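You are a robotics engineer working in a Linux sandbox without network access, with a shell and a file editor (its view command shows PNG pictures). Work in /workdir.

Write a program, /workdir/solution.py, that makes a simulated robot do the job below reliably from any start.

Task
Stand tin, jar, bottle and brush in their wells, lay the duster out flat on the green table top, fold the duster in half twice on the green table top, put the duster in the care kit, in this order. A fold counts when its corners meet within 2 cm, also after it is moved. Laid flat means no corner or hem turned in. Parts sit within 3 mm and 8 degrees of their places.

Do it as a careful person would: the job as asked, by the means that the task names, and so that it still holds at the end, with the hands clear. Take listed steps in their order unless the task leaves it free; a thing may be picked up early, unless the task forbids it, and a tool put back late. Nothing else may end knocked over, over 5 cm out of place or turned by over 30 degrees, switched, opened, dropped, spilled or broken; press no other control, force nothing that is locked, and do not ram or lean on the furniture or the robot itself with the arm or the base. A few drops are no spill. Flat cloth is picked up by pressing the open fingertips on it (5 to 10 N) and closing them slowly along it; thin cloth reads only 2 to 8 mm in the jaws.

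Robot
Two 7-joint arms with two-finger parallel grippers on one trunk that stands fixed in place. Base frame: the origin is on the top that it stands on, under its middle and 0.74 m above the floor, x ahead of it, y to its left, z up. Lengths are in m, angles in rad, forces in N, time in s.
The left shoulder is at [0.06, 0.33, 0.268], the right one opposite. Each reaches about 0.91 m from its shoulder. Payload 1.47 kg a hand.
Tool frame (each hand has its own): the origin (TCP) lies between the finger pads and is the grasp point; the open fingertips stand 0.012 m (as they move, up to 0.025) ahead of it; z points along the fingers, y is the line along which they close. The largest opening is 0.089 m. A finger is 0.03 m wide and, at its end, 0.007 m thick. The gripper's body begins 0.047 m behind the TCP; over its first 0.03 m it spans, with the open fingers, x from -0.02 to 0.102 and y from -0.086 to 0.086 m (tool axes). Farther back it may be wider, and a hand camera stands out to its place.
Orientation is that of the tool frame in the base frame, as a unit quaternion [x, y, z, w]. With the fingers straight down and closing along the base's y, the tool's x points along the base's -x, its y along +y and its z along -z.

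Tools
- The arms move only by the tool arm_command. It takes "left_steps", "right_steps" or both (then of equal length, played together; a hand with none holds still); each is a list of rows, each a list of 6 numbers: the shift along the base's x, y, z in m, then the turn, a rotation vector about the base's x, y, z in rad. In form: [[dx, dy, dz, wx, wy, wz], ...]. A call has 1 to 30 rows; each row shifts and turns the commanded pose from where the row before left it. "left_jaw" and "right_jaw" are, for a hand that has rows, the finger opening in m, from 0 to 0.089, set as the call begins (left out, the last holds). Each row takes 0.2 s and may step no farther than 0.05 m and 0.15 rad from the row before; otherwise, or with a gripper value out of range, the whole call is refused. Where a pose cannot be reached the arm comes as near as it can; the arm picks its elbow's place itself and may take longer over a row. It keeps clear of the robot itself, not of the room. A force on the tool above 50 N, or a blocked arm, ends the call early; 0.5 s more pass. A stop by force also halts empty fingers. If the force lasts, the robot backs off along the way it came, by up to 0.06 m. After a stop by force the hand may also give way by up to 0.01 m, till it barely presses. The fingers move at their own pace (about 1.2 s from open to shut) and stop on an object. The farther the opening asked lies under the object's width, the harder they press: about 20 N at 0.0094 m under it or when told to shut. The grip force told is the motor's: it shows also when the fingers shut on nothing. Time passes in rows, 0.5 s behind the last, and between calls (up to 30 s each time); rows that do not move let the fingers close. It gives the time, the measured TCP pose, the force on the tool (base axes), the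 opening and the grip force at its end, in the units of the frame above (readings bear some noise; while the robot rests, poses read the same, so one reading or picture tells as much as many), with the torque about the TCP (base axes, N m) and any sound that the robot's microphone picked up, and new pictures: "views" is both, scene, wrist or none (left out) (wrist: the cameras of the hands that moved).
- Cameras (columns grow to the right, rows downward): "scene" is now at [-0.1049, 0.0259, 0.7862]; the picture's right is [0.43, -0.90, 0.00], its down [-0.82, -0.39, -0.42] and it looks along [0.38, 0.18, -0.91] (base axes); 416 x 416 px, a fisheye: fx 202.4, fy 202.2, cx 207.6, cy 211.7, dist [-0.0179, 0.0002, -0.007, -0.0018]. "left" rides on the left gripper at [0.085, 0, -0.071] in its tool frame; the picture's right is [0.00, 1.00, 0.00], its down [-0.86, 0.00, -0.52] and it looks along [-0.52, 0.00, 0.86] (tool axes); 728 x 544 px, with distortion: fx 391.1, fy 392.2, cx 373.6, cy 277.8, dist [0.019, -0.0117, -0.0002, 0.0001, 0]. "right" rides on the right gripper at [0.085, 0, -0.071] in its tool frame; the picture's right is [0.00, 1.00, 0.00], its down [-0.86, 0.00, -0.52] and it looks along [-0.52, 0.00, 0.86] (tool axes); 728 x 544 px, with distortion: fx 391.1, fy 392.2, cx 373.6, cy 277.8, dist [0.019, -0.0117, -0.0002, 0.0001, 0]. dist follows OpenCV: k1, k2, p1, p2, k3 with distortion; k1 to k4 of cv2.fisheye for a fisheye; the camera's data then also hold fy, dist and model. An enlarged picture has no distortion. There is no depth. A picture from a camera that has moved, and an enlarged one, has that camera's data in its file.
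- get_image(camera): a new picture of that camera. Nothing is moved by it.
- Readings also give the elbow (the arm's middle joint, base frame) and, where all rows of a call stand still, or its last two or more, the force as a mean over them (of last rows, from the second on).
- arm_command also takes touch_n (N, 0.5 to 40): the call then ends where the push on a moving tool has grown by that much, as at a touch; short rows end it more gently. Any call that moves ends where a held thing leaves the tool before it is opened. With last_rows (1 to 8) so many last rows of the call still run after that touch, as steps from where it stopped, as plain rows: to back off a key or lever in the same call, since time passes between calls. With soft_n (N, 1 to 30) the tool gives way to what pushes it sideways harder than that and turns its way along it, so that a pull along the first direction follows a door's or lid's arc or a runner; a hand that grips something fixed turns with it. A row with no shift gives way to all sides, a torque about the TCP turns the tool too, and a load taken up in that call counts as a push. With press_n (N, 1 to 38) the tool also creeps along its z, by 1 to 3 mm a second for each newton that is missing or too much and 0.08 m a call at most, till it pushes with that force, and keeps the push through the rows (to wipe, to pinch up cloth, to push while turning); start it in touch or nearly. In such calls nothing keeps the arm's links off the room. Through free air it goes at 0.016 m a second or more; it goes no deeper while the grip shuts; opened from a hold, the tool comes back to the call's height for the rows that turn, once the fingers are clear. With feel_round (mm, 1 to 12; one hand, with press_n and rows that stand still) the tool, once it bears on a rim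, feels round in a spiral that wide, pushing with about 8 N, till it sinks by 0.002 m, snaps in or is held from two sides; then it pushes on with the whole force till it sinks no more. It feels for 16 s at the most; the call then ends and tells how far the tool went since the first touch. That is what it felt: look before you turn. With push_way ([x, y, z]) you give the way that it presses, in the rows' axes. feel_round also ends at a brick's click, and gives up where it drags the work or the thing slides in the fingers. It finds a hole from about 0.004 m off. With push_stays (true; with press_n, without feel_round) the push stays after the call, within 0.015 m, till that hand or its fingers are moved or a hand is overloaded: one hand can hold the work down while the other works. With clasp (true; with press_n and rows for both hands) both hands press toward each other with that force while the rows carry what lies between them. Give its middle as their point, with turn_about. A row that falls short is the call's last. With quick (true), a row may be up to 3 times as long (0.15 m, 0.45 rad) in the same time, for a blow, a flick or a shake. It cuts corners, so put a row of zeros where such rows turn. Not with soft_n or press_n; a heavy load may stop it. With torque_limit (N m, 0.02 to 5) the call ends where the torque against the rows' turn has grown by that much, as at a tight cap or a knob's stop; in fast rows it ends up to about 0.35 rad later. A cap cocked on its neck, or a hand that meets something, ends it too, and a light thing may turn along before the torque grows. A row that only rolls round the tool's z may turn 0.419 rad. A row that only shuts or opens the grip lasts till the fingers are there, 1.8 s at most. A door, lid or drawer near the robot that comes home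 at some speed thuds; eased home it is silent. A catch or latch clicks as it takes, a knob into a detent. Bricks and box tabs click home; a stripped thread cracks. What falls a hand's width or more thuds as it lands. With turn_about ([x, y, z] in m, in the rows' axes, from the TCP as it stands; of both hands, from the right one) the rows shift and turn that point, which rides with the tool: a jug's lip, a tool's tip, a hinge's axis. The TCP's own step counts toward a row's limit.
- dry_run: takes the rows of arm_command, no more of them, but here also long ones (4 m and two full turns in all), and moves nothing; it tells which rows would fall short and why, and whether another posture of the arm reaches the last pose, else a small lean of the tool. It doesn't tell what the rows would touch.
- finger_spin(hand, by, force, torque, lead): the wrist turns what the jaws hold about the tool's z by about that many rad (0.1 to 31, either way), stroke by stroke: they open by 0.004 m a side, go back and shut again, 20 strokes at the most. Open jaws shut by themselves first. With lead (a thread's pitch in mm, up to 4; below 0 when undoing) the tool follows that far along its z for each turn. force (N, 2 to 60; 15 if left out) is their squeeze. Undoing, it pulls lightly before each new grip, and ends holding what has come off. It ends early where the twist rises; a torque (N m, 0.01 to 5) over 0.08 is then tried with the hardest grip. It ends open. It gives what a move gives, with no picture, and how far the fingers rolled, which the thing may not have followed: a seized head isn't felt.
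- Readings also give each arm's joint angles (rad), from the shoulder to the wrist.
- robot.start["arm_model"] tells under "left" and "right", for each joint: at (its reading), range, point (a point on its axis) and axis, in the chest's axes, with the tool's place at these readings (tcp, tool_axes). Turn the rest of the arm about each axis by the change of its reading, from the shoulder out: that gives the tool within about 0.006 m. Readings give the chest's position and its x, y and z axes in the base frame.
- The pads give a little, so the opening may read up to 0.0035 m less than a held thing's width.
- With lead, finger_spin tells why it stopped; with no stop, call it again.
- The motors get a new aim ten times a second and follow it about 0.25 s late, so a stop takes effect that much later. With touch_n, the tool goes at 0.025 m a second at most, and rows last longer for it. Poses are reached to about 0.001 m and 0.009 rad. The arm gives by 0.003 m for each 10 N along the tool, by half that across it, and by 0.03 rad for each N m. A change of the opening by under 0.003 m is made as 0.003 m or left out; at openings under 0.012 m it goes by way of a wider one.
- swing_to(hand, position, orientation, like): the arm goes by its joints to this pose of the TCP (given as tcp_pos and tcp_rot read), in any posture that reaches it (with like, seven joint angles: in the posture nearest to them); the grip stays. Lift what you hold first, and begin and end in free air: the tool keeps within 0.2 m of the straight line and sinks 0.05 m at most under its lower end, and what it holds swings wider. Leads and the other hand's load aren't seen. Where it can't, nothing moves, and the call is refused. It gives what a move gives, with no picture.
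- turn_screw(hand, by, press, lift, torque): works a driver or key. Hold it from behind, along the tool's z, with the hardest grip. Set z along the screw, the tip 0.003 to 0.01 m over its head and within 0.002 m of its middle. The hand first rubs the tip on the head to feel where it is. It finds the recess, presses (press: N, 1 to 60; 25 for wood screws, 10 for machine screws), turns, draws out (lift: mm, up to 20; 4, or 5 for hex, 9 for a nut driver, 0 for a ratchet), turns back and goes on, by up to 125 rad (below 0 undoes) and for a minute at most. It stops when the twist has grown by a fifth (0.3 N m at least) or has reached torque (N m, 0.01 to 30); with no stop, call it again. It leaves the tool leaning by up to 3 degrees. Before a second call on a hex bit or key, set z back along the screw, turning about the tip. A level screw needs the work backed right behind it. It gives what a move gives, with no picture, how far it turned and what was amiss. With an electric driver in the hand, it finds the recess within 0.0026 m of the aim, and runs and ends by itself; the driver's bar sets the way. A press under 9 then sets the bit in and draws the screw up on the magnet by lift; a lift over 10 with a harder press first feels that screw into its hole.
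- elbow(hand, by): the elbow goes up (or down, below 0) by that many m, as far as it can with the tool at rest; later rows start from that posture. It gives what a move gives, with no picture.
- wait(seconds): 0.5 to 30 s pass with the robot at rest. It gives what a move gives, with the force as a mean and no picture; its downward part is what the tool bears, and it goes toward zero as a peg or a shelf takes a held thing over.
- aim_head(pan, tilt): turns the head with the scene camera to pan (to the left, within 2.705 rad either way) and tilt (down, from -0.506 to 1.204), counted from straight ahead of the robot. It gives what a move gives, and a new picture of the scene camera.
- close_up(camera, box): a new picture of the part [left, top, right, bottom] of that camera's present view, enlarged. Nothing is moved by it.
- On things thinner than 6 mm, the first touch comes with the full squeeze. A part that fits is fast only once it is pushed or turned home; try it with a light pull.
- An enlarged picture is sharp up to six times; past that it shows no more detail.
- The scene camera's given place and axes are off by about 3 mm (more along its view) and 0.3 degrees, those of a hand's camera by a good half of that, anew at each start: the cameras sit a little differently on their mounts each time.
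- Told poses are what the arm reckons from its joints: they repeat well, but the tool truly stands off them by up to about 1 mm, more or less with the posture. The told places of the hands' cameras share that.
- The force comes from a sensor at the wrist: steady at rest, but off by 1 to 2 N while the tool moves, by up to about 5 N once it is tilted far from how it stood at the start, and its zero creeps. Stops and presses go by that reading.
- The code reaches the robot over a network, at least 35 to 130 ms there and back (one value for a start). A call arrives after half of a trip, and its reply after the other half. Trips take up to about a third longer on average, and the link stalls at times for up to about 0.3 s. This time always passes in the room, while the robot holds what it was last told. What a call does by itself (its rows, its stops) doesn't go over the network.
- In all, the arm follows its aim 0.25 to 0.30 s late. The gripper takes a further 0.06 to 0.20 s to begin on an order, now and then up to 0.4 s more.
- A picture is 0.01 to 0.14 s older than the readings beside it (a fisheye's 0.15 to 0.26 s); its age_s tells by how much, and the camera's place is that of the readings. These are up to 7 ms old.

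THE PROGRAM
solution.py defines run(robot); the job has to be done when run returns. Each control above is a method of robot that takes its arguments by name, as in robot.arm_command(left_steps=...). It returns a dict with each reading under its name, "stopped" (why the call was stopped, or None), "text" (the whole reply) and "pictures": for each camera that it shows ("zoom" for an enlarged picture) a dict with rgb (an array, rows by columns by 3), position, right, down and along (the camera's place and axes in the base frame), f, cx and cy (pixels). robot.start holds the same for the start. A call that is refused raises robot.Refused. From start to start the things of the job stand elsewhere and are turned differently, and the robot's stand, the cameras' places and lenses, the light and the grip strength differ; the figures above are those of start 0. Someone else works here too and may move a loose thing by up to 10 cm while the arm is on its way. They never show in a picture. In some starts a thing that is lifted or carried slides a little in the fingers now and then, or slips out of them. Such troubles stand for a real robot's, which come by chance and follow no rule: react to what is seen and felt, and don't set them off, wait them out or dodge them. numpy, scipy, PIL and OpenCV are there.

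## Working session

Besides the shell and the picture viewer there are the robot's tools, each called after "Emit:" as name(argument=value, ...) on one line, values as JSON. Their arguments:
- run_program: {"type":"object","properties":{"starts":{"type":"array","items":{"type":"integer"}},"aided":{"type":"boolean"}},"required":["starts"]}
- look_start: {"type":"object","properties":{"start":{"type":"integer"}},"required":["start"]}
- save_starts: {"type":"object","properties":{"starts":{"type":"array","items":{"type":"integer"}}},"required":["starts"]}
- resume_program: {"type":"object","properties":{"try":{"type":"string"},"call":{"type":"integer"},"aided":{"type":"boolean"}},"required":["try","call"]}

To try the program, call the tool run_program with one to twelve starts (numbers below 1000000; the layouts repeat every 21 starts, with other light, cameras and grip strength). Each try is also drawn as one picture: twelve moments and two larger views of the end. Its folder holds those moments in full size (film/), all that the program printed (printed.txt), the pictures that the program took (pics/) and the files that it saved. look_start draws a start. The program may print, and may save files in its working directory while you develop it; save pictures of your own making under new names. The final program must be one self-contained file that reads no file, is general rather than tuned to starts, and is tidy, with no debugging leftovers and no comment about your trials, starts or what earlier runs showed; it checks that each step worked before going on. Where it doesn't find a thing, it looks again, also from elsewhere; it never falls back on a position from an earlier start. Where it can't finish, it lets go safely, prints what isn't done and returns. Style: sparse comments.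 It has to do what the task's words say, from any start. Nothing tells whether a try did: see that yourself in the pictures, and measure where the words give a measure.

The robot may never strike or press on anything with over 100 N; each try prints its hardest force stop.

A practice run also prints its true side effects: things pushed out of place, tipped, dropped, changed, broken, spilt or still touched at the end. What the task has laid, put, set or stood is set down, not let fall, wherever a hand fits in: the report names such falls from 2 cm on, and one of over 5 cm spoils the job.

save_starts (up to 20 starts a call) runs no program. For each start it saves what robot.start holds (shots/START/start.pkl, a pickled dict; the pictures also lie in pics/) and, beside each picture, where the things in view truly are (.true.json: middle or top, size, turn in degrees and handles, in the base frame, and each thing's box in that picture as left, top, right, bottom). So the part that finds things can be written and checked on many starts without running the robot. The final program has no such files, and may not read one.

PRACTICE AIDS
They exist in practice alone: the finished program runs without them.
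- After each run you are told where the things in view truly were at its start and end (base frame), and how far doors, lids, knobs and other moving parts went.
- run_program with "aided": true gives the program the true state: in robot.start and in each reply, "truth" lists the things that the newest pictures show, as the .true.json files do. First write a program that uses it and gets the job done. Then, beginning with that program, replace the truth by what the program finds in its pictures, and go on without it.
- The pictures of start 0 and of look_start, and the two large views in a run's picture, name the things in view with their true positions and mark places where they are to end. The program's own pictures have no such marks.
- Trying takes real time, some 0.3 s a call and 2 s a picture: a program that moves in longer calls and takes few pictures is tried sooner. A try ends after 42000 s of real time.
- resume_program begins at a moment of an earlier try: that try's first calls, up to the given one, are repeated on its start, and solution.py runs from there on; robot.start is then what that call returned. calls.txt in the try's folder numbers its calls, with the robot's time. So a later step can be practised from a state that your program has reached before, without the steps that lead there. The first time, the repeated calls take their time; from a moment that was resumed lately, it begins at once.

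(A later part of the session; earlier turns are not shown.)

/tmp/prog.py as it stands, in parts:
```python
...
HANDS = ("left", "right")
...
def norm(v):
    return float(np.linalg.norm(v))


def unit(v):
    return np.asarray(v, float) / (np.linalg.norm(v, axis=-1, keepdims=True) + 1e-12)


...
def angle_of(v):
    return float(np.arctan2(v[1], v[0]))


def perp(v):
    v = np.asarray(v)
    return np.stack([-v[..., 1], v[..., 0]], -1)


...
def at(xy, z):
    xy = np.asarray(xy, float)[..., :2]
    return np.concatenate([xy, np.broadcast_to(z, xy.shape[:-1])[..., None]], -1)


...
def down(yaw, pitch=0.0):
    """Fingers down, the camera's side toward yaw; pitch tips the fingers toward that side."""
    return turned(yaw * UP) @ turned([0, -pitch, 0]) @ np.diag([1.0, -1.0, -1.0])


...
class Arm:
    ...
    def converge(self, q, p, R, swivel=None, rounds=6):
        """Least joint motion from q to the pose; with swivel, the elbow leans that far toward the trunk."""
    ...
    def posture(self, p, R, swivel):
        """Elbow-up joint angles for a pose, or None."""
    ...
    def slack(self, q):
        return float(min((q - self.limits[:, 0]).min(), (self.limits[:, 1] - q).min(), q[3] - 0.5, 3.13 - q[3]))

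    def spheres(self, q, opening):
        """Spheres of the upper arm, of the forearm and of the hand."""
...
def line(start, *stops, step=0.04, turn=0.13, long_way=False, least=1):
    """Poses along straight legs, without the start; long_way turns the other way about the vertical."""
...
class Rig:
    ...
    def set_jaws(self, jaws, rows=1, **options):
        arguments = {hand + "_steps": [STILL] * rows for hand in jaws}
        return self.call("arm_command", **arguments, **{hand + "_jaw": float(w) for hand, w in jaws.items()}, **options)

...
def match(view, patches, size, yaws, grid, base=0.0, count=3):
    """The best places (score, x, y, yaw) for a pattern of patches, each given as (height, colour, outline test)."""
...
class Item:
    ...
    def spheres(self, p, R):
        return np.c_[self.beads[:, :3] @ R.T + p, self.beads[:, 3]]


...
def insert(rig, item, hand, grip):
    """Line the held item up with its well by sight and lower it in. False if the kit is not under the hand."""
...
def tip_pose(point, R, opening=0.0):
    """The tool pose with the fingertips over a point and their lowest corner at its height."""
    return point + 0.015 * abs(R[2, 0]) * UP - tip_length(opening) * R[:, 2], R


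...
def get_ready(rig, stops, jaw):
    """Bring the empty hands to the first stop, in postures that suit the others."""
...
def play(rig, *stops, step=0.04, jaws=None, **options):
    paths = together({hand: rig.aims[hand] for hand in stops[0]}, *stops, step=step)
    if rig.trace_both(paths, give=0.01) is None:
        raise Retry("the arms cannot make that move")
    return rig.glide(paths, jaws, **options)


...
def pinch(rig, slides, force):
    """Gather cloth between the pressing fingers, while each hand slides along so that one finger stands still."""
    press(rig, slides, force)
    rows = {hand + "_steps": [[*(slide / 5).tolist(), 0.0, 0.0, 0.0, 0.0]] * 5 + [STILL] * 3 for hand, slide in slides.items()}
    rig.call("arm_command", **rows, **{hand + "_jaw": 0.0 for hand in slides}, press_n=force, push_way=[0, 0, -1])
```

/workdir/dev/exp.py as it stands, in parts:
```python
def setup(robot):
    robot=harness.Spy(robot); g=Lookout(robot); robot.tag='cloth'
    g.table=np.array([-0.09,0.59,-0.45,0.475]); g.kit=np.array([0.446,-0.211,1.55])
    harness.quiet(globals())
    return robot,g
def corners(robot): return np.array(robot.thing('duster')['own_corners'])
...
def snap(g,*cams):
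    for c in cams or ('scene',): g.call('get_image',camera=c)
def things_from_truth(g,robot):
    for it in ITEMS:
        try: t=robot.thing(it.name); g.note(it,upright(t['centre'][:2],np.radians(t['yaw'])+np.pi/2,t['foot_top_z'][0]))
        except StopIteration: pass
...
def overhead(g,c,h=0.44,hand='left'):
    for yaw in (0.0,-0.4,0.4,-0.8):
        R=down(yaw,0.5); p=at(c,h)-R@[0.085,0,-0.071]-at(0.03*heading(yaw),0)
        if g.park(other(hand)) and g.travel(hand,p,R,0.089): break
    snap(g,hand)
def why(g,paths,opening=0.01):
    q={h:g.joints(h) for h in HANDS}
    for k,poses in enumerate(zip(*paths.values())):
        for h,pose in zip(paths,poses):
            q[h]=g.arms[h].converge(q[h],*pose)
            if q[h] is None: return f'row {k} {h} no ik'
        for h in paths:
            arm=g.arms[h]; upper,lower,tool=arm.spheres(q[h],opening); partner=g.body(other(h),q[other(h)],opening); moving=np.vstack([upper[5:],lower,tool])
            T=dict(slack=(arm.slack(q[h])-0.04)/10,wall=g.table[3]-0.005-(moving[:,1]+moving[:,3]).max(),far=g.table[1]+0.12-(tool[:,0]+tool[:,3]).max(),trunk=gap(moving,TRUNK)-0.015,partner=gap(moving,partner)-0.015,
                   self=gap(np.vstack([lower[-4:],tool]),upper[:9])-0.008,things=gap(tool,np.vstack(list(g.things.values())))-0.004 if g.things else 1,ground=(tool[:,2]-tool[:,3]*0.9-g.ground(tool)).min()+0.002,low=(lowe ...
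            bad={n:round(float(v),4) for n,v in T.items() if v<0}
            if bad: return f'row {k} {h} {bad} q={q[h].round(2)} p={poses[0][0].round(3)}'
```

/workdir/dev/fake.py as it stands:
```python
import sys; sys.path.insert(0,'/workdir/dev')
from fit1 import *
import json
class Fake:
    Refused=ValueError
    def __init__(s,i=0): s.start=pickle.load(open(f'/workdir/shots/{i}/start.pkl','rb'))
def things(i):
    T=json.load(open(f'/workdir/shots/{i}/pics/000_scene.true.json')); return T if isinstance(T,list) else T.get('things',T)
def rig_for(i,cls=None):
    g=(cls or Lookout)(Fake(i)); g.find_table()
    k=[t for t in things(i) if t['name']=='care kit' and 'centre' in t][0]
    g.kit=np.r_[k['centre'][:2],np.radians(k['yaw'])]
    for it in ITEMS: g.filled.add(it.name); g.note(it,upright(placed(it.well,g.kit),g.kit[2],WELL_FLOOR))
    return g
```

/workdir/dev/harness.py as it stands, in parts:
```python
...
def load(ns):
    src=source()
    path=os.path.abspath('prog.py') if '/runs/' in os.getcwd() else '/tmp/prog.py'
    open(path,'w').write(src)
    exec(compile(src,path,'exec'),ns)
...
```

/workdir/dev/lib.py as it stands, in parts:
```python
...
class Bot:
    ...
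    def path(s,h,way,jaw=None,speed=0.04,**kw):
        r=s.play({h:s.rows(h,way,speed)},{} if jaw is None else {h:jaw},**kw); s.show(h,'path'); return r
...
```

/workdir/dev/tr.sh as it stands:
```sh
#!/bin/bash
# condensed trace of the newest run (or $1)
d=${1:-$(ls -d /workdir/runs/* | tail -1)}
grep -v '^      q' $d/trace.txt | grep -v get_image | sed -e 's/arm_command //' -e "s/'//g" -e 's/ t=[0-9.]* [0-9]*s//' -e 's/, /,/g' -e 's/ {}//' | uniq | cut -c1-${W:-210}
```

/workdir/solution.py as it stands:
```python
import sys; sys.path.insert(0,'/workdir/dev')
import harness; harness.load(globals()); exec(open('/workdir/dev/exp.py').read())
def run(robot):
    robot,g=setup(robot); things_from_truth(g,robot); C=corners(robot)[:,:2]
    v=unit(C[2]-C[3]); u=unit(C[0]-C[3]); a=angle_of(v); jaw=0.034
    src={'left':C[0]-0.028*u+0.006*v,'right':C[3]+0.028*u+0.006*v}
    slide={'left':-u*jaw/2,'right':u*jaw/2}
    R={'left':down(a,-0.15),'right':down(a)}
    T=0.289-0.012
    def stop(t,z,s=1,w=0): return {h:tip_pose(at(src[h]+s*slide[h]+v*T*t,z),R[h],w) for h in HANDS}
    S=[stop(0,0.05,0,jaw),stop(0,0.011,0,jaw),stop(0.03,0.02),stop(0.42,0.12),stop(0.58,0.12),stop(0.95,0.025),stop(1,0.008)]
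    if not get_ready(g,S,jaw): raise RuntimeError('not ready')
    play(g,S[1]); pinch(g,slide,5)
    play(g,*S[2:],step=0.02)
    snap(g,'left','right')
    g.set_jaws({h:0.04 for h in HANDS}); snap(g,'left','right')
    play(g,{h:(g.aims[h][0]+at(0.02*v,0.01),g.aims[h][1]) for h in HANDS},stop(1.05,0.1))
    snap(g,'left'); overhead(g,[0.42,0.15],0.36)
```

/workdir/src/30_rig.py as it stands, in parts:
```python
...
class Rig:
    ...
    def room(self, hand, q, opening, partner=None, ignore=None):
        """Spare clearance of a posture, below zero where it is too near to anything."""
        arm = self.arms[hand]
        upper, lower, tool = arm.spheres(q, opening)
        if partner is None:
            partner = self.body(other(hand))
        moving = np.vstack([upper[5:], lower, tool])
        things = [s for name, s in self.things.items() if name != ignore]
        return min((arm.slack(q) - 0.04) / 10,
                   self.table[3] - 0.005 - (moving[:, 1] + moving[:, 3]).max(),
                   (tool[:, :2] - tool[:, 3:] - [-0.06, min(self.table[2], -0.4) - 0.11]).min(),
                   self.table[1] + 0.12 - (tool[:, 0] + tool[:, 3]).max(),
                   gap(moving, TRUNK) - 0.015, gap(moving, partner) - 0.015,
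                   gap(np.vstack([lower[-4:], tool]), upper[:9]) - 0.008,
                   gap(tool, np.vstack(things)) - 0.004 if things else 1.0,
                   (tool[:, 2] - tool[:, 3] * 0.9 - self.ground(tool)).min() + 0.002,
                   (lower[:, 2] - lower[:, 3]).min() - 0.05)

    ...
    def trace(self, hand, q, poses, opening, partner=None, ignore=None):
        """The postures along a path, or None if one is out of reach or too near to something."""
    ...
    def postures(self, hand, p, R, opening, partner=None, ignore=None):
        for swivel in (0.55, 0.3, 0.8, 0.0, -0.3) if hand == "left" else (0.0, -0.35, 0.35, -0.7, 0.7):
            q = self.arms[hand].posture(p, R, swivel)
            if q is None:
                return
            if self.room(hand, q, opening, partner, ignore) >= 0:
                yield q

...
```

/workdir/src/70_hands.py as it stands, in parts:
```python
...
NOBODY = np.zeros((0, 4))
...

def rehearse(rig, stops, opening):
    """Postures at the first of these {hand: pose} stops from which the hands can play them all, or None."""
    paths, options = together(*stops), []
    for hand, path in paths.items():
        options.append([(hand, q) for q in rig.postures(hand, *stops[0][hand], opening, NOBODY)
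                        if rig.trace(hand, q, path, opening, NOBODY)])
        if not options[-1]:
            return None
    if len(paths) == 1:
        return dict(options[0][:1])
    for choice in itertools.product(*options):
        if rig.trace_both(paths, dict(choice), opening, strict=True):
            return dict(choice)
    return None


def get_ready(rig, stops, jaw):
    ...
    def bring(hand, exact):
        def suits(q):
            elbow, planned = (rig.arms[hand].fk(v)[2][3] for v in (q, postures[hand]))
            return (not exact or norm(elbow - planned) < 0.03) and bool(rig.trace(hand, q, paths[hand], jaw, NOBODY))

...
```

```bash
cd /workdir && cat > /tmp/m.py <<'E'
import sys; sys.path.insert(0,'dev')
from fake import *
g=rig_for(2); g.table=np.array([-0.09,0.59,-0.45,0.475]); g.things={}
arm=g.arms['left']
def sim(name,pts):
    print(name)
    for sw in (0,0.1,0.2,0.3,0.55,0.8,1.0,1.2,1.4):
        R=down(0,-0.1); q=arm.posture(np.array(pts[0]),R,sw)
        if q is None: print(sw,'none'); continue
        ys=[];tr=[];sl=[];q0=q
        for p,R in line((np.array(pts[0]),R),*[(np.array(p),R) for p in pts[1:]],step=0.02):
            q=arm.converge(q,p,R); u,l,t=arm.spheres(q,0.01); m=np.vstack([u[5:],l]); ys.append((m[:,1]+m[:,3]).max()); tr.append(gap(m,TRUNK)); sl.append(arm.slack(q))
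        print(sw,'ymax',round(max(ys),3),'trunk',round(min(tr),3),'slack',round(min(sl),2),q0[:3].round(2),q[:3].round(2),'elbow',arm.fk(q0)[2][3].round(2),arm.fk(q)[2][3].round(2))
sim('fold out',[[0.27,0.26,0.03],[0.39,0.26,0.14],[0.43,0.26,0.14],[0.55,0.25,0.03]])
sim('lay in',[[0.55,0.26,0.03],[0.55,0.26,0.33],[0.27,0.26,0.03]])
sim('lay out',[[0.27,0.26,0.03],[0.27,0.26,0.33],[0.55,0.26,0.03]])
E
python3 /tmp/m.py
```

```text
fold out
0 ymax 0.481 trunk 0.173 slack 0.14 [ 0.3  -0.32  0.  ] [ 0.21  0.46 -0.06] elbow [0.02 0.34 0.56] [0.23 0.3  0.51]
0.1 ymax 0.468 trunk 0.171 slack 0.14 [ 0.07 -0.33  0.3 ] [-0.05  0.46  0.22] elbow [0.01 0.32 0.56] [0.24 0.33 0.51]
0.2 ymax 0.497 trunk 0.169 slack 0.15 [-0.15 -0.36  0.58] [-0.29  0.51  0.47] elbow [0.   0.29 0.56] [0.24 0.36 0.5 ]
0.3 ymax 0.525 trunk 0.17 slack 0.17 [-0.34 -0.41  0.82] [-0.48  0.57  0.68] elbow [-0.01  0.27  0.55] [0.25 0.39 0.49]
0.55 ymax 0.43 trunk 0.123 slack 0.2 [-0.62 -0.6   1.17] [-2.17 -0.68  2.26] elbow [-0.03  0.2   0.52] [0.21 0.18 0.48]
0.8 ymax 0.417 trunk 0.068 slack 0.23 [-0.75 -0.82  1.34] [-2.02 -0.85  2.05] elbow [-0.06  0.15  0.48] [0.2  0.14 0.44]
1.0 ymax 0.411 trunk 0.031 slack 0.24 [-0.81 -1.01  1.41] [-1.94 -1.    1.92] elbow [-0.07  0.12  0.43] [0.2  0.11 0.41]
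1.2 ymax 0.406 trunk -0.0 slack 0.26 [-0.84 -1.21  1.45] [-1.89 -1.16  1.8 ] elbow [-0.08  0.09  0.38] [0.19 0.09 0.37]
1.4 ymax 0.403 trunk -0.018 slack 0.27 [-0.87 -1.41  1.49] [-1.86 -1.33  1.69] elbow [-0.09  0.08  0.32] [0.19 0.07 0.33]
lay in
0 ymax 0.475 trunk 0.173 slack 0.09 [0.14 0.45 0.  ] [ 0.24 -0.32  0.08] elbow [0.23 0.31 0.51] [0.02 0.34 0.56]
0.1 ymax 0.499 trunk 0.174 slack 0.09 [ 0.35  0.46 -0.22] [ 0.44 -0.33 -0.17] elbow [0.23 0.28 0.51] [0.02 0.36 0.56]
0.2 ymax 0.523 trunk 0.169 slack 0.1 [ 0.54  0.49 -0.43] [ 0.63 -0.34 -0.41] elbow [0.23 0.25 0.5 ] [0.03 0.38 0.56]
0.3 ymax 0.546 trunk 0.164 slack 0.1 [ 0.71  0.54 -0.6 ] [ 0.79 -0.37 -0.63] elbow [0.22 0.23 0.5 ] [0.04 0.4  0.56]
0.55 ymax 0.456 trunk 0.135 slack 0.15 [ 0.99  0.71 -0.93] [ 2.57  0.55 -2.03] elbow [0.21 0.17 0.47] [-0.03  0.22  0.53]
0.8 ymax 0.444 trunk 0.058 slack 0.19 [ 1.14  0.9  -1.15] [ 2.38  0.86 -1.79] elbow [0.21 0.13 0.43] [-0.06  0.14  0.47]
1.0 ymax 0.44 trunk 0.016 slack 0.21 [ 1.21  1.07 -1.28] [ 2.32  1.11 -1.71] elbow [0.2 0.1 0.4] [-0.08  0.1   0.41]
1.2 ymax 0.438 trunk -0.014 slack 0.22 [ 1.25  1.24 -1.4 ] [ 2.28  1.34 -1.67] elbow [0.2  0.08 0.36] [-0.09  0.08  0.34]
1.4 ymax 0.437 trunk -0.026 slack 0.23 [ 1.27  1.41 -1.5 ] [ 2.26  1.56 -1.64] elbow [0.2  0.07 0.31] [-0.09  0.07  0.28]
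lay out
0 ymax 0.518 trunk 0.173 slack 0.1 [ 0.3  -0.32  0.  ] [ 0.22  0.45 -0.09] elbow [0.02 0.34 0.56] [0.23 0.3  0.51]
0.1 ymax 0.468 trunk 0.164 slack 0.11 [ 0.07 -0.33  0.3 ] [-0.03  0.46  0.17] elbow [0.01 0.32 0.56] [0.24 0.33 0.51]
0.2 ymax 0.494 trunk 0.151 slack 0.12 [-0.15 -0.36  0.58] [-0.25  0.49  0.41] elbow [0.   0.29 0.56] [0.24 0.36 0.5 ]
0.3 ymax 0.518 trunk 0.142 slack 0.13 [-0.34 -0.41  0.82] [-0.43  0.54  0.6 ] elbow [-0.01  0.27  0.55] [0.24 0.38 0.5 ]
0.55 ymax 0.556 trunk 0.103 slack 0.16 [-0.62 -0.6   1.17] [-0.66  0.66  0.86] elbow [-0.03  0.2   0.52] [0.25 0.43 0.48]
0.8 ymax 0.427 trunk 0.074 slack 0.19 [-0.75 -0.82  1.34] [-2.14 -0.72  2.2 ] elbow [-0.06  0.15  0.48] [0.21 0.17 0.47]
1.0 ymax 0.419 trunk 0.05 slack 0.2 [-0.81 -1.01  1.41] [-2.04 -0.84  2.05] elbow [-0.07  0.12  0.43] [0.21 0.14 0.45]
1.2 ymax 0.412 trunk 0.03 slack 0.22 [-0.84 -1.21  1.45] [-1.96 -1.    1.92] elbow [-0.08  0.09  0.38] [0.2  0.11 0.41]
1.4 ymax 0.407 trunk 0.005 slack 0.23 [-0.87 -1.41  1.49] [-1.9  -1.17  1.79] elbow [-0.09  0.08  0.32] [0.2  0.09 0.37]
```

```bash
cd /workdir && python3 - <<'E'
s=open('src/30_rig.py').read()
s=s.replace('(0.55, 0.3, 0.8, 0.0, -0.3) if hand == "left"','(0.8, 1.0, 0.55, 0.3, 0.0, -0.3) if hand == "left"')
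open('src/30_rig.py','w').write(s)
s=open('src/70_hands.py').read()
s=s.replace('''def rehearse(''','''def follows(rig, hand, q, path, opening):
    """Whether one arm can follow a path; the left one, beside the wall, only with its elbow leaning away from it."""
    postures = rig.trace(hand, q, path, opening, NOBODY)
    return bool(postures) and (hand == "right" or min(abs(q[1]) for q in postures) > 0.3)


def rehearse(''')
s=s.replace("if rig.trace(hand, q, path, opening, NOBODY)])","if follows(rig, hand, q, path, opening)])")
s=s.replace("and bool(rig.trace(hand, q, paths[hand], jaw, NOBODY))","and follows(rig, hand, q, paths[hand], jaw)")
open('src/70_hands.py','w').write(s)
E
```

```text
(no output)
```

Emit:
resume_program(try="026_start2", call=158, aided=true)

```text
start 2: the program crashed; ended at 257 s after 8 calls; force stops 0; side effects: care cloth is still touched; picture: runs/032_start2/film.png
truly, at the start (base frame, m): care kit middle [0.446, -0.211, 0.015], turned 89.0 degrees; horsehair brush middle [0.196, -0.072, 0.018], turned -155.0 degrees; balm tin middle [0.058, -0.196, 0.014], turned 173.0 degrees; wax jar middle [0.232, -0.367, 0.021], turned 79.0 degrees; lotion bottle middle [0.296, -0.381, 0.042], turned 95.0 degrees; duster middle [0.375, 0.19, 0.02], its own corners [[0.407, 0.06, 0.001], [0.388, 0.19, 0.001], [0.276, 0.295, 0.001], [0.43, 0.174, 0.021]], 20% lying open; green table top top [0.25, 0.012, 0.0], turned 0.0 degrees; care kit top [0.447, -0.161, 0.005], turned 89.0 degrees
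truly, at the end (base frame, m): care kit middle [0.446, -0.211, 0.015], turned 89.0 degrees; horsehair brush middle [0.196, -0.072, 0.018], turned -155.0 degrees; balm tin middle [0.058, -0.196, 0.014], turned 173.0 degrees; wax jar middle [0.232, -0.367, 0.021], turned 79.0 degrees; lotion bottle middle [0.296, -0.381, 0.042], turned 95.0 degrees; duster middle [0.393, 0.152, 0.002], its own corners [[0.259, 0.273, 0.001], [0.535, 0.277, 0.018], [0.532, 0.0, 0.001], [0.247, 0.05, 0.0]], 90% lying open; green table top top [0.25, 0.012, 0.0], turned 0.0 degrees; care kit top [0.447, -0.161, 0.005], turned 89.0 degrees
Traceback (most recent call last):
  File "solution.py", line 14, in run
    play(g,*S[2:],step=0.02)
    ~~~~^^^^^^^^^^^^^^^^^^^^
  File "/workdir/runs/032_start2/prog.py", line 1214, in play
    raise Retry("the arms cannot make that move")
<run_path>.Retry: the arms cannot make that move
```

```bash
cd /workdir && bash dev/tr.sh | tail -n +7; python3 dev/cshow.py 3 420 runs/032_start2/rec/*.png
```

```text
[6] {touch_n: 1.2} R n=14 p=[0.2517,0.045,0.0252] F=[0.2,0.1,1.0] o=0.0344/0.0
      > stopped in row 5 (right hand): touch
[7] {press_n: 5,push_way: [0,0,-1]} L n=3 p=[0.2716,0.2755,0.0273] F=[-1.3,0.5,6.1] o=0.034/0.7 R n=3 p=[0.2519,0.0454,0.025] F=[-0.5,-0.7,4.7] o=0.0344/1.1
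[8] {left_jaw: 0.0,right_jaw: 0.0,press_n: 5,push_way: [0,0,-1]} L n=8 p=[0.2701,0.2583,0.0276] F=[-0.1,0.2,4.4] o=0.0024/5.1 R n=8 p=[0.2534,0.0621,0.025] F=[0.4,-1.2,5.0] o=0.0024/5.1Traceback (most recent call last):
  File "/workdir/dev/cshow.py", line 20, in <module>
    fs=sys.argv[3:]; montage([marked(f) for f in fs],[short(f) for f in fs],int(sys.argv[1]),int(sys.argv[2]))
                              ~~~~~~^^^
  File "/workdir/dev/cshow.py", line 5, in marked
    p,st,tag=harness.rec(f); v=View(p); im=p['rgb'][...,::-1].copy()
             ~~~~~~~~~~~^^^
  File "/workdir/dev/harness.py", line 44, in rec
    p,st,tag=pickle.load(open(fn[:-4]+'.pkl','rb')); p['rgb']=np.ascontiguousarray(cv2.imread(fn[:-4]+'.png')[...,::-1]); return p,st,tag
                         ~~~~^^^^^^^^^^^^^^^^^^^^^
FileNotFoundError: [Errno 2] No such file or directory: 'runs/032_start2/rec/*.pkl'
```

```bash
cd /workdir && grep -E ' ql |^\[' runs/032_start2/trace.txt | cut -c1-110; cat > /tmp/m.py <<'E'
import sys; sys.path.insert(0,'dev')
from fake import *
exec(open('dev/exp.py').read())
g=rig_for(2); g.table=np.array([-0.09,0.59,-0.45,0.475]); g.things={}
import re,ast
L=open('runs/032_start2/trace.txt').read().split('\n')
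Q=[np.array(ast.literal_eval(l.split('ql ')[1])) for l in L if ' ql ' in l]
arm=g.arms['left']
for a,b in zip(Q,Q[1:]):
    q=a
    for p,R in line(arm.fk(a)[:2],arm.fk(b)[:2],step=0.02): q=arm.converge(q,p,R)
    print(q.round(2),b.round(2),arm.fk(q)[2][3].round(3),arm.fk(b)[2][3].round(3))
E
python3 /tmp/m.py
```

```text
[1 t=243.7 2s] swing_to {} L n=0 p=[0.27, 0.2757, 0.1693] F=[-0.4, 0.1, -0.3] o=0.0888/0.0
      ql [-0.745, -1.115, 0.829, 2.756, 0.668, 1.52, -0.513]
[2 t=245.4 3s] arm_command {'left_jaw': 0.034} L n=3 p=[0.2701, 0.2751, 0.0773] F=[-0.3, 0.2, -0.2] o=0.0336/0
      ql [-0.759, -0.977, 1.131, 2.896, 0.916, 1.223, -0.532]
[3 t=248.6 5s] arm_command {'right_jaw': 0.034} R n=13 p=[0.2511, 0.0452, 0.0741] F=[0.3, 0.0, 0.6] o=0.0344/0
[4 t=250.0 7s] arm_command {} L n=1 p=[0.2697, 0.2755, 0.0368] F=[-0.5, 0.5, -0.1] o=0.0336/0.1 R n=1 p=[0.251
      ql [-0.525, -0.476, 0.93, 2.967, 0.639, 0.744, -0.274]
[5 t=251.6 10s] arm_command {'touch_n': 1.2} L n=14 p=[0.2702, 0.2756, 0.0278] F=[-0.5, 0.0, 0.6] o=0.0336/0.6
      ql [-0.524, -0.41, 0.932, 2.976, 0.613, 0.668, -0.25]
[6 t=253.2 14s] arm_command {'touch_n': 1.2} R n=14 p=[0.2517, 0.045, 0.0252] F=[0.2, 0.1, 1.0] o=0.0344/0.0
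[7 t=254.4 17s] arm_command {'press_n': 5, 'push_way': [0, 0, -1]} L n=3 p=[0.2716, 0.2755, 0.0273] F=[-1.3, 0
      ql [-0.527, -0.405, 0.937, 2.974, 0.611, 0.66, -0.244]
[8 t=256.6 26s] arm_command {'left_jaw': 0.0, 'right_jaw': 0.0, 'press_n': 5, 'push_way': [0, 0, -1]} L n=8 p=
      ql [-0.492, -0.398, 0.962, 2.96, 0.632, 0.668, -0.195]
[-0.76 -0.98  1.13  2.9   0.92  1.23 -0.53] [-0.76 -0.98  1.13  2.9   0.92  1.22 -0.53] [-0.074  0.136  0.45 ] [-0.074  0.137  0.451]
[-0.84 -0.86  1.32  2.91  1.05  1.06 -0.57] [-0.52 -0.48  0.93  2.97  0.64  0.74 -0.27] [-0.043  0.137  0.47 ] [-0.011  0.24   0.543]
[-0.55 -0.42  0.96  2.97  0.64  0.68 -0.27] [-0.52 -0.41  0.93  2.98  0.61  0.67 -0.25] [0.003 0.245 0.548] [0.005 0.249 0.549]
[-0.53 -0.41  0.94  2.97  0.61  0.66 -0.24] [-0.53 -0.4   0.94  2.97  0.61  0.66 -0.24] [0.006 0.25  0.55 ] [0.006 0.25  0.55 ]
[-0.5  -0.4   0.97  2.96  0.64  0.67 -0.2 ] [-0.49 -0.4   0.96  2.96  0.63  0.67 -0.2 ] [0.004 0.251 0.55 ] [0.005 0.252 0.55 ]
```

```bash
cd /workdir && cat > /tmp/m.py <<'E'
import sys; sys.path.insert(0,'dev')
from fake import *
import re,ast,glob
g=rig_for(2); g.table=np.array([-0.09,0.59,-0.45,0.475]); g.things={}
tot={1:0,2:0}
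for d in sorted(glob.glob('runs/0[123]*_start2')):
    try: L=open(d+'/trace.txt').read().split('\n')
    except: continue
    last={}; head=None; t0=None; dt=0
    for l in L:
        if l.startswith('['):
            head=l; t=re.search(r't=([\d.]+)',l)
            if t: dt=float(t[1])-(t0 or 0); t0=float(t[1])
        m=re.match(r'\s+q([lr]) (\[.*\])',l)
        if m:
            h={'l':'left','r':'right'}[m[1]]; b=np.array(ast.literal_eval(m[2])); a=last.get(h); last[h]=b
            ns=re.findall(r' n=(\d+)',head)
            if a is None or 'arm_command' not in head: continue
            arm=g.arms[h]; q=a
            pa,pb=arm.fk(a)[:2],arm.fk(b)[:2]
            if len(line(pa,pb,step=0.049,turn=0.149))<int(ns[0])*0.45 and 'touch' not in head and int(ns[0])>3: continue
            for p,R in line(pa,pb,step=0.02):
                q=arm.converge(q,p,R)
                if q is None: break
            if q is None: continue
            e=norm(arm.fk(q)[2][3]-arm.fk(b)[2][3]); tot[len(ns)]+=1
            if e>0.02:
                u,lo,t=arm.spheres(q,0.03)
                print(d[5:8],head.split()[0],h[0],'hands',len(ns),'n',ns[0],'dt',round(dt,1),'err',round(e,3),'pred',q.round(2),'real',b[:4].round(2),'trunk',round(gap(np.vstack([u[5:],lo,t]),TRUNK),3),'self',round(gap(np.vstack([lo[-4:],t]),u[:9]),3))
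print(tot)
E
python3 /tmp/m.py
```

```text
019 [4 l hands 1 n 12 dt 3.5 err 0.236 pred [-0.47  0.68  0.85  1.98 -0.7   0.81  0.78] real [-2.07 -0.66  2.32  1.98] trunk 0.203 self 0.331
031 [4 l hands 2 n 1 dt 1.1 err 0.03 pred [-0.65 -0.57  1.09  2.95  0.78  0.82 -0.37] real [-0.55 -0.49  0.96  2.96] trunk 0.14 self 0.1
032 [4 l hands 2 n 1 dt 1.4 err 0.13 pred [-0.84 -0.86  1.32  2.91  1.05  1.06 -0.57] real [-0.52 -0.48  0.93  2.97] trunk 0.062 self 0.086
{1: 173, 2: 147}
```

```bash
cd /workdir && grep -E ' ql ' runs/031_start2/trace.txt | head -3; cat > /tmp/m.py <<'E'
import sys; sys.path.insert(0,'dev')
from fake import *
import re,ast,glob
g=rig_for(2); arm=g.arms['left']
def rep(n,q,arm=arm):
    q=np.array(q); u,lo,t=arm.spheres(q,0.03); D=cdist(lo[3:,:3],u[:9,:3])-lo[3:,3:]-u[:9,3]
    i=np.unravel_index(D.argmin(),D.shape)
    print(n,q.round(2),'fore-upper',D.min().round(3),i,'tool',round(gap(t,u[:9]),3),'W-S',round(norm(arm.fk(q)[2][5]-arm.shoulder),3))
rep('032 c2',[-0.759, -0.977, 1.131, 2.896, 0.916, 1.223, -0.532])
rep('032 pred',[-0.84,-0.86,1.32,2.91,1.05,1.06,-0.57])
rep('032 real',[-0.525, -0.476, 0.93, 2.967, 0.639, 0.744, -0.274])
rep('031 pred',[-0.65,-0.57,1.09,2.95,0.78,0.82,-0.37])
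rep('031 real',[-0.545, -0.492, 0.956, 2.964, 0.66, 0.754, -0.286])
rep('032 later',[-0.524, -0.41, 0.932, 2.976, 0.613, 0.668, -0.25])
rows=[]
for d in sorted(glob.glob('runs/0*')):
    try: L=open(d+'/trace.txt').read().split('\n')
    except: continue
    for l in L:
        m=re.match(r'\s+q([lr]) (\[.*\])',l)
        if m:
            a=g.arms[{'l':'left','r':'right'}[m[1]]]; q=np.array(ast.literal_eval(m[2])); u,lo,t=a.spheres(q,0.03)
            rows.append((gap(lo[3:],u[:9]),d[5:],m[1],q))
rows.sort(key=lambda r:r[0])
for r in rows[:60:4]: print(round(r[0],3),r[1],r[2],r[3].round(2))
E
python3 /tmp/m.py
```

```text
      ql [-0.559, -0.97, 0.7, 2.779, 0.538, 1.401, -0.363]
      ql [-0.572, -0.754, 0.937, 2.927, 0.717, 1.033, -0.374]
      ql [-0.545, -0.492, 0.956, 2.964, 0.66, 0.754, -0.286]
032 c2 [-0.76 -0.98  1.13  2.9   0.92  1.22 -0.53] fore-upper 0.008 (np.int64(1), np.int64(8)) tool 0.096 W-S 0.212
032 pred [-0.84 -0.86  1.32  2.91  1.05  1.06 -0.57] fore-upper -0.005 (np.int64(1), np.int64(8)) tool 0.115 W-S 0.208
032 real [-0.52 -0.48  0.93  2.97  0.64  0.74 -0.27] fore-upper 0.013 (np.int64(1), np.int64(8)) tool 0.132 W-S 0.191
031 pred [-0.65 -0.57  1.09  2.95  0.78  0.82 -0.37] fore-upper 0.003 (np.int64(1), np.int64(8)) tool 0.124 W-S 0.196
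031 real [-0.55 -0.49  0.96  2.96  0.66  0.75 -0.29] fore-upper 0.012 (np.int64(1), np.int64(8)) tool 0.131 W-S 0.192
032 later [-0.52 -0.41  0.93  2.98  0.61  0.67 -0.25] fore-upper 0.012 (np.int64(1), np.int64(8)) tool 0.138 W-S 0.188
-0.004 026_start2 l [-0.36 -0.27  1.29  2.91  0.72  0.4   0.24]
0.012 031_start2 l [-0.55 -0.49  0.96  2.96  0.66  0.75 -0.29]
0.012 032_start2 l [-0.52 -0.41  0.93  2.98  0.61  0.67 -0.25]
0.019 015_start2 l [-0.37 -0.32  0.8   3.01  0.58  0.42  0.61]
0.02 015_start2 l [-0.37 -0.33  0.79  3.01  0.59  0.43  0.6 ]
0.023 026_start2 l [-0.96 -0.36  1.73  2.74  0.83  0.49  0.02]
0.025 017_start2 l [-0.5  -0.15  1.03  2.84  0.34  0.4   0.21]
0.03 013_start19 r [-1.01 -0.76  0.6   3.07  0.93  1.15  0.67]
0.03 013_start19 r [-1.   -0.76  0.59  3.07  0.92  1.15  0.67]
0.031 012_start19 r [-0.97 -1.1   0.63  3.04  0.85  1.37  0.86]
0.031 012_start17 r [ 1.1  -0.53  0.55  3.09  0.76  0.62  1.18]
0.032 012_start19 r [-0.96 -1.09  0.62  3.04  0.83  1.37  0.87]
0.033 013_start19 r [-0.89 -0.51  0.53  3.09  0.98  0.88  0.61]
0.034 012_start19 r [-0.7  -0.84  0.47  3.12  0.79  1.    0.95]
0.034 012_start19 r [-0.7  -0.83  0.47  3.12  0.79  1.    0.95]
```

```bash
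cd /workdir && python3 - <<'E'
s=open('src/30_rig.py').read()
s=s.replace("gap(np.vstack([lower[-4:], tool]), upper[:9]) - 0.008,","gap(np.vstack([lower[3:], tool]), upper[:9]) - 0.01,")
open('src/30_rig.py','w').write(s)
s=open('dev/exp.py').read()
s=s.replace("self=gap(np.vstack([lower[-4:],tool]),upper[:9])-0.008","self=gap(np.vstack([lower[3:],tool]),upper[:9])-0.01")
open('dev/exp.py','w').write(s)
E
cat > /tmp/m.py <<'E'
import sys,time; sys.path.insert(0,'dev')
from fake import *
g=rig_for(2); g.table=np.array([-0.09,0.59,-0.45,0.475]); g.things={}; g.kit=None
t=time.time()
for name,prof in (('fold out',[(0,0.05),(0,0.01),(0.42,0.12),(0.58,0.12),(1,0.01)]),('lay out',[(0,0.05),(0,0.01),(0,0.32),(1,0.01)]),('lay in',[(1,0.05),(1,0.01),(1,0.32),(0,0.01)]),('lay in from near',[(0,0.05),(0,0.01),(0,0.2),(1,0.32),(0,0.01)])):
  print(name,'cols y .20 .24 .28 .32')
  for x in (0.23,0.26,0.29):
    s=''
    for y in (0.2,0.24,0.28,0.32):
        ok=[]
        for pitch in (0,-0.15,-0.3,-0.45):
            S=[{'left':tip_pose(np.array([x+0.28*a,y,z]),down(0,pitch))} for a,z in prof]
            if rehearse(g,S,0.034): ok.append(pitch)
        s+=f' {str(ok):26}'
    print(x,s)
print(time.time()-t)
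E
python3 /tmp/m.py
```

```text
fold out cols y .20 .24 .28 .32
0.23  [-0.3, -0.45]              [-0.45]                    [-0.45]                    [-0.45]                   
0.26  [-0.3, -0.45]              [-0.3, -0.45]              [-0.3, -0.45]              [-0.45]                   
0.29  [-0.15, -0.3, -0.45]       [-0.15, -0.3, -0.45]       [-0.3, -0.45]              [-0.3, -0.45]             
lay out cols y .20 .24 .28 .32
0.23  [-0.3, -0.45]              [-0.45]                    [-0.45]                    [-0.45]                   
0.26  [-0.3, -0.45]              [-0.3, -0.45]              [-0.3, -0.45]              [-0.45]                   
0.29  [-0.15, -0.3, -0.45]       [-0.15, -0.3, -0.45]       [-0.3, -0.45]              [-0.3, -0.45]             
lay in cols y .20 .24 .28 .32
0.23  [0, -0.15, -0.3, -0.45]    [-0.15, -0.3, -0.45]       [-0.15, -0.3, -0.45]       [-0.15, -0.3, -0.45]      
0.26  [0, -0.15, -0.3, -0.45]    [0, -0.15, -0.3, -0.45]    [0, -0.15, -0.3, -0.45]    [-0.15, -0.3, -0.45]      
0.29  [0, -0.15, -0.3]           [0, -0.15, -0.3]           [0, -0.15, -0.3]           [0, -0.15, -0.3]          
lay in from near cols y .20 .24 .28 .32
0.23  [-0.45]                    [-0.45]                    [-0.45]                    []                        
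0.26  [-0.3, -0.45]              [-0.3, -0.45]              [-0.45]                    [-0.45]                   
0.29  [-0.15, -0.3]              [-0.3]                     [-0.3]                     [-0.3]                    
11.853637218475342
```

```bash
cd /workdir && sed -i "s/down(a,-0.15)/down(a,-0.33)/" solution.py
```

```text
(no output)
```

Emit:
resume_program(try="026_start2", call=158, aided=true)

```text
start 2: the program ran to its end; ended at 270 s after 19 calls; force stops 0; side effects: none; picture: runs/033_start2/film.png
truly, at the start (base frame, m): care kit middle [0.446, -0.211, 0.015], turned 89.0 degrees; horsehair brush middle [0.196, -0.072, 0.018], turned -155.0 degrees; balm tin middle [0.058, -0.196, 0.014], turned 173.0 degrees; wax jar middle [0.232, -0.367, 0.021], turned 79.0 degrees; lotion bottle middle [0.296, -0.381, 0.042], turned 95.0 degrees; duster middle [0.375, 0.19, 0.02], its own corners [[0.407, 0.06, 0.001], [0.388, 0.19, 0.001], [0.276, 0.295, 0.001], [0.43, 0.174, 0.021]], 20% lying open; green table top top [0.25, 0.012, 0.0], turned 0.0 degrees; care kit top [0.447, -0.161, 0.005], turned 89.0 degrees
truly, at the end (base frame, m): care kit middle [0.446, -0.211, 0.015], turned 89.0 degrees; horsehair brush middle [0.196, -0.072, 0.018], turned -155.0 degrees; balm tin middle [0.058, -0.196, 0.014], turned 173.0 degrees; wax jar middle [0.232, -0.367, 0.021], turned 79.0 degrees; lotion bottle middle [0.296, -0.381, 0.042], turned 95.0 degrees; duster middle [0.505, 0.142, 0.005], its own corners [[0.552, 0.263, 0.002], [0.539, 0.274, 0.018], [0.543, -0.001, 0.001], [0.52, 0.027, 0.005]], 43% lying open; green table top top [0.25, 0.012, 0.0], turned 0.0 degrees; care kit top [0.447, -0.161,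 0.005], turned 89.0 degrees
```

```bash
cd /workdir && bash dev/tr.sh | tail -n +9; python3 dev/cshow.py 3 420 runs/033_start2/rec/*.png
```

```text
[7] {press_n: 5,push_way: [0,0,-1]} L n=3 p=[0.2751,0.2753,0.0286] F=[-1.5,0.9,7.3] o=0.034/0.2 R n=3 p=[0.2521,0.0451,0.025] F=[-0.6,-0.5,5.0] o=0.0344/0.7
[8] {left_jaw: 0.0,right_jaw: 0.0,press_n: 5,push_way: [0,0,-1]} L n=8 p=[0.2738,0.2585,0.0289] F=[0.1,1.0,3.7] o=0.0024/4.9 R n=8 p=[0.254,0.0618,0.025] F=[0.6,-0.9,4.8] o=0.0024/5.3
[9] L n=22 p=[0.5485,0.2414,0.0342] F=[-0.6,0.0,0.0] o=0.002/3.8 R n=22 p=[0.5282,0.0442,0.0288] F=[-0.1,0.1,0.1] o=0.0024/5.1
      cloth [[0.533,0.257,0.003],[0.539,0.282,0.017],[0.544,-0.001,0.001],[0.521,0.029,0.004]] open 0.43 top 0.022
      cloth [[0.533,0.257,0.003],[0.539,0.282,0.017],[0.544,-0.001,0.001],[0.521,0.03,0.004]] open 0.43 top 0.022
[12] {left_jaw: 0.04,right_jaw: 0.04} L n=1 p=[0.5484,0.2413,0.0343] F=[-0.1,0.5,-0.3] o=0.04/0.0 R n=1 p=[0.5278,0.0446,0.0295] F=[0.0,0.3,0.1] o=0.0404/0.1
      cloth [[0.545,0.256,0.005],[0.538,0.273,0.019],[0.543,-0.001,0.001],[0.52,0.027,0.005]] open 0.43 top 0.026
[15] L n=4 p=[0.5637,0.2401,0.1279] F=[-0.2,0.0,-0.1] o=0.04/0.0 R n=4 p=[0.5432,0.0441,0.1244] F=[0.0,0.2,-0.3] o=0.0404/0.1
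      cloth [[0.552,0.263,0.002],[0.539,0.274,0.018],[0.543,-0.001,0.001],[0.52,0.027,0.005]] open 0.43 top 0.029
[17] R n=12 p=[0.3597,-0.2997,0.3303] F=[0.5,0.1,-0.3] o=0.0404/0.2
[18] {left_jaw: 0.089} L n=8 p=[0.3487,0.1508,0.257] F=[0.3,-0.4,0.3] o=0.0884/0.1
      cloth [[0.552,0.263,0.002],[0.539,0.274,0.018],[0.543,-0.001,0.001],[0.52,0.027,0.005]] open 0.43 top 0.029
```

View /workdir/viz/m.png

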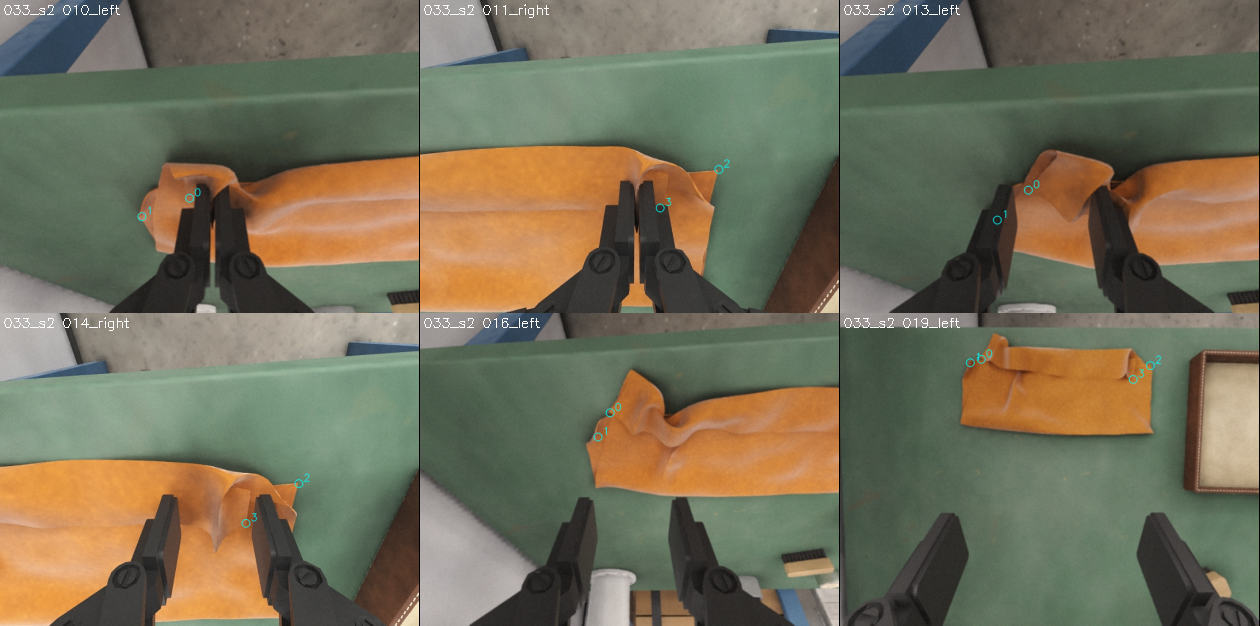

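```bash
cd /workdir && cat > solution.py <<'E'
import sys; sys.path.insert(0,'/workdir/dev')
import harness; harness.load(globals()); exec(open('/workdir/dev/exp.py').read())
def run(robot):
    robot,g=setup(robot); things_from_truth(g,robot); C=corners(robot)[:,:2]; C[1]=C[0]+C[2]-C[3]
    v=unit(C[2]-C[3]); u=perp(v); a=angle_of(v); jaw=0.04
    src={'left':(C[0]+C[1])/2-0.018*u,'right':(C[2]+C[3])/2+0.018*u}
    R={'left':down(a+np.pi/2),'right':down(a-np.pi/2)}
    def stop(t,z,w=0): return {h:tip_pose(at(src[h]+v*t,z),R[h],w) for h in HANDS}
    S=[stop(0,0.05,jaw),stop(0,0.011,jaw),stop(0,0.155),stop(-0.03,0.155),stop(0.01,0.11),stop(0.12,0.008),stop(0.135,0.008),stop(0.165,0.006),stop(0.17,0.08)]
    if not get_ready(g,S,jaw): raise RuntimeError('not ready')
    play(g,S[1]); pinch(g,{h:np.zeros(2) for h in HANDS},5); snap(g,'left')
    play(g,S[2],S[3],step=0.02); snap(g,'left','right')
    play(g,*S[4:7],step=0.02); snap(g,'left','right')
    g.set_jaws({h:0.03 for h in HANDS})
    play(g,*S[7:],step=0.02)
    overhead(g,[0.45,0.15],0.36)
E
```

```text
(no output)
```

Emit:
resume_program(try="026_start2", call=158, aided=true)

```text
start 2: the program ran to its end; ended at 280 s after 20 calls; force stops 0; side effects: none; picture: runs/034_start2/film.png
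truly, at the start (base frame, m): care kit middle [0.446, -0.211, 0.015], turned 89.0 degrees; horsehair brush middle [0.196, -0.072, 0.018], turned -155.0 degrees; balm tin middle [0.058, -0.196, 0.014], turned 173.0 degrees; wax jar middle [0.232, -0.367, 0.021], turned 79.0 degrees; lotion bottle middle [0.296, -0.381, 0.042], turned 95.0 degrees; duster middle [0.375, 0.19, 0.02], its own corners [[0.407, 0.06, 0.001], [0.388, 0.19, 0.001], [0.276, 0.295, 0.001], [0.43, 0.174, 0.021]], 20% lying open; green table top top [0.25, 0.012, 0.0], turned 0.0 degrees; care kit top [0.447, -0.161, 0.005], turned 89.0 degrees
truly, at the end (base frame, m): care kit middle [0.446, -0.211, 0.015], turned 89.0 degrees; horsehair brush middle [0.196, -0.072, 0.018], turned -155.0 degrees; balm tin middle [0.058, -0.196, 0.014], turned 173.0 degrees; wax jar middle [0.232, -0.367, 0.021], turned 79.0 degrees; lotion bottle middle [0.296, -0.381, 0.042], turned 95.0 degrees; duster middle [0.48, 0.148, 0.003], its own corners [[0.439, 0.304, 0.009], [0.437, 0.27, 0.001], [0.397, 0.003, 0.001], [0.395, 0.015, 0.006]], 51% lying open; green table top top [0.25, 0.012, 0.0], turned 0.0 degrees; care kit top [0.447, -0.161, 0.005], turned 89.0 degrees
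```

```bash
cd /workdir && bash dev/tr.sh | tail -n +9; python3 dev/cshow.py 3 420 runs/034_start2/rec/*.png
```

```text
[7] {press_n: 5,push_way: [0,0,-1]} L n=3 p=[0.4058,0.2774,0.0254] F=[-1.4,-0.1,5.5] o=0.0404/0.3 R n=3 p=[0.3897,0.0272,0.0243] F=[-0.7,-0.2,4.2] o=0.0404/0.3
[8] {left_jaw: 0.0,right_jaw: 0.0,press_n: 5,push_way: [0,0,-1]} L n=8 p=[0.4059,0.2776,0.0259] F=[-0.3,-0.5,5.4] o=0.002/24.0 R n=8 p=[0.3894,0.0273,0.0249] F=[-0.6,0.5,3.9] o=0.0024/7.0
      cloth [[0.281,0.306,0.008],[0.525,0.278,0.018],[0.518,0.0,0.001],[0.262,0.016,0.006]] open 0.87 top 0.025
[10] L n=10 p=[0.3744,0.2792,0.1778] F=[0.0,0.2,-0.6] o=0.002/24.4 R n=10 p=[0.3583,0.0277,0.1772] F=[0.2,0.5,-0.3] o=0.0024/6.9
      cloth [[0.366,0.301,0.026],[0.389,0.287,0.03],[0.365,0.005,0.02],[0.351,0.011,0.023]] open 0.09 top 0.167
      cloth [[0.376,0.3,0.026],[0.398,0.287,0.032],[0.378,0.005,0.021],[0.361,0.01,0.023]] open 0.09 top 0.167
[13] L n=13 p=[0.5383,0.2694,0.0308] F=[-0.4,0.0,0.2] o=0.002/24.3 R n=13 p=[0.5234,0.0176,0.0302] F=[0.3,0.4,1.0] o=0.0024/8.2
      cloth [[0.411,0.295,0.006],[0.424,0.267,0.001],[0.398,-0.002,0.001],[0.396,0.006,0.006]] open 0.48 top 0.021
[16] {left_jaw: 0.03,right_jaw: 0.03} L n=1 p=[0.5394,0.2692,0.0307] F=[-0.6,-0.1,-0.5] o=0.03/0.1 R n=1 p=[0.5225,0.0178,0.0293] F=[0.2,0.1,0.2] o=0.0296/0.0
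[17] L n=6 p=[0.5741,0.2671,0.1033] F=[-0.2,-0.1,-0.3] o=0.03/0.1 R n=6 p=[0.5584,0.016,0.1046] F=[0.0,0.1,-0.2] o=0.0296/0.2
[18] R n=14 p=[0.3597,-0.3001,0.3307] F=[-0.1,0.3,0.1] o=0.0296/0.1
[19] {left_jaw: 0.089} L n=14 p=[0.3786,0.1498,0.2564] F=[-0.4,-0.4,-0.1] o=0.0888/0.0
      cloth [[0.439,0.304,0.009],[0.437,0.27,0.001],[0.397,0.003,0.001],[0.395,0.015,0.006]] open 0.51 top 0.013
```

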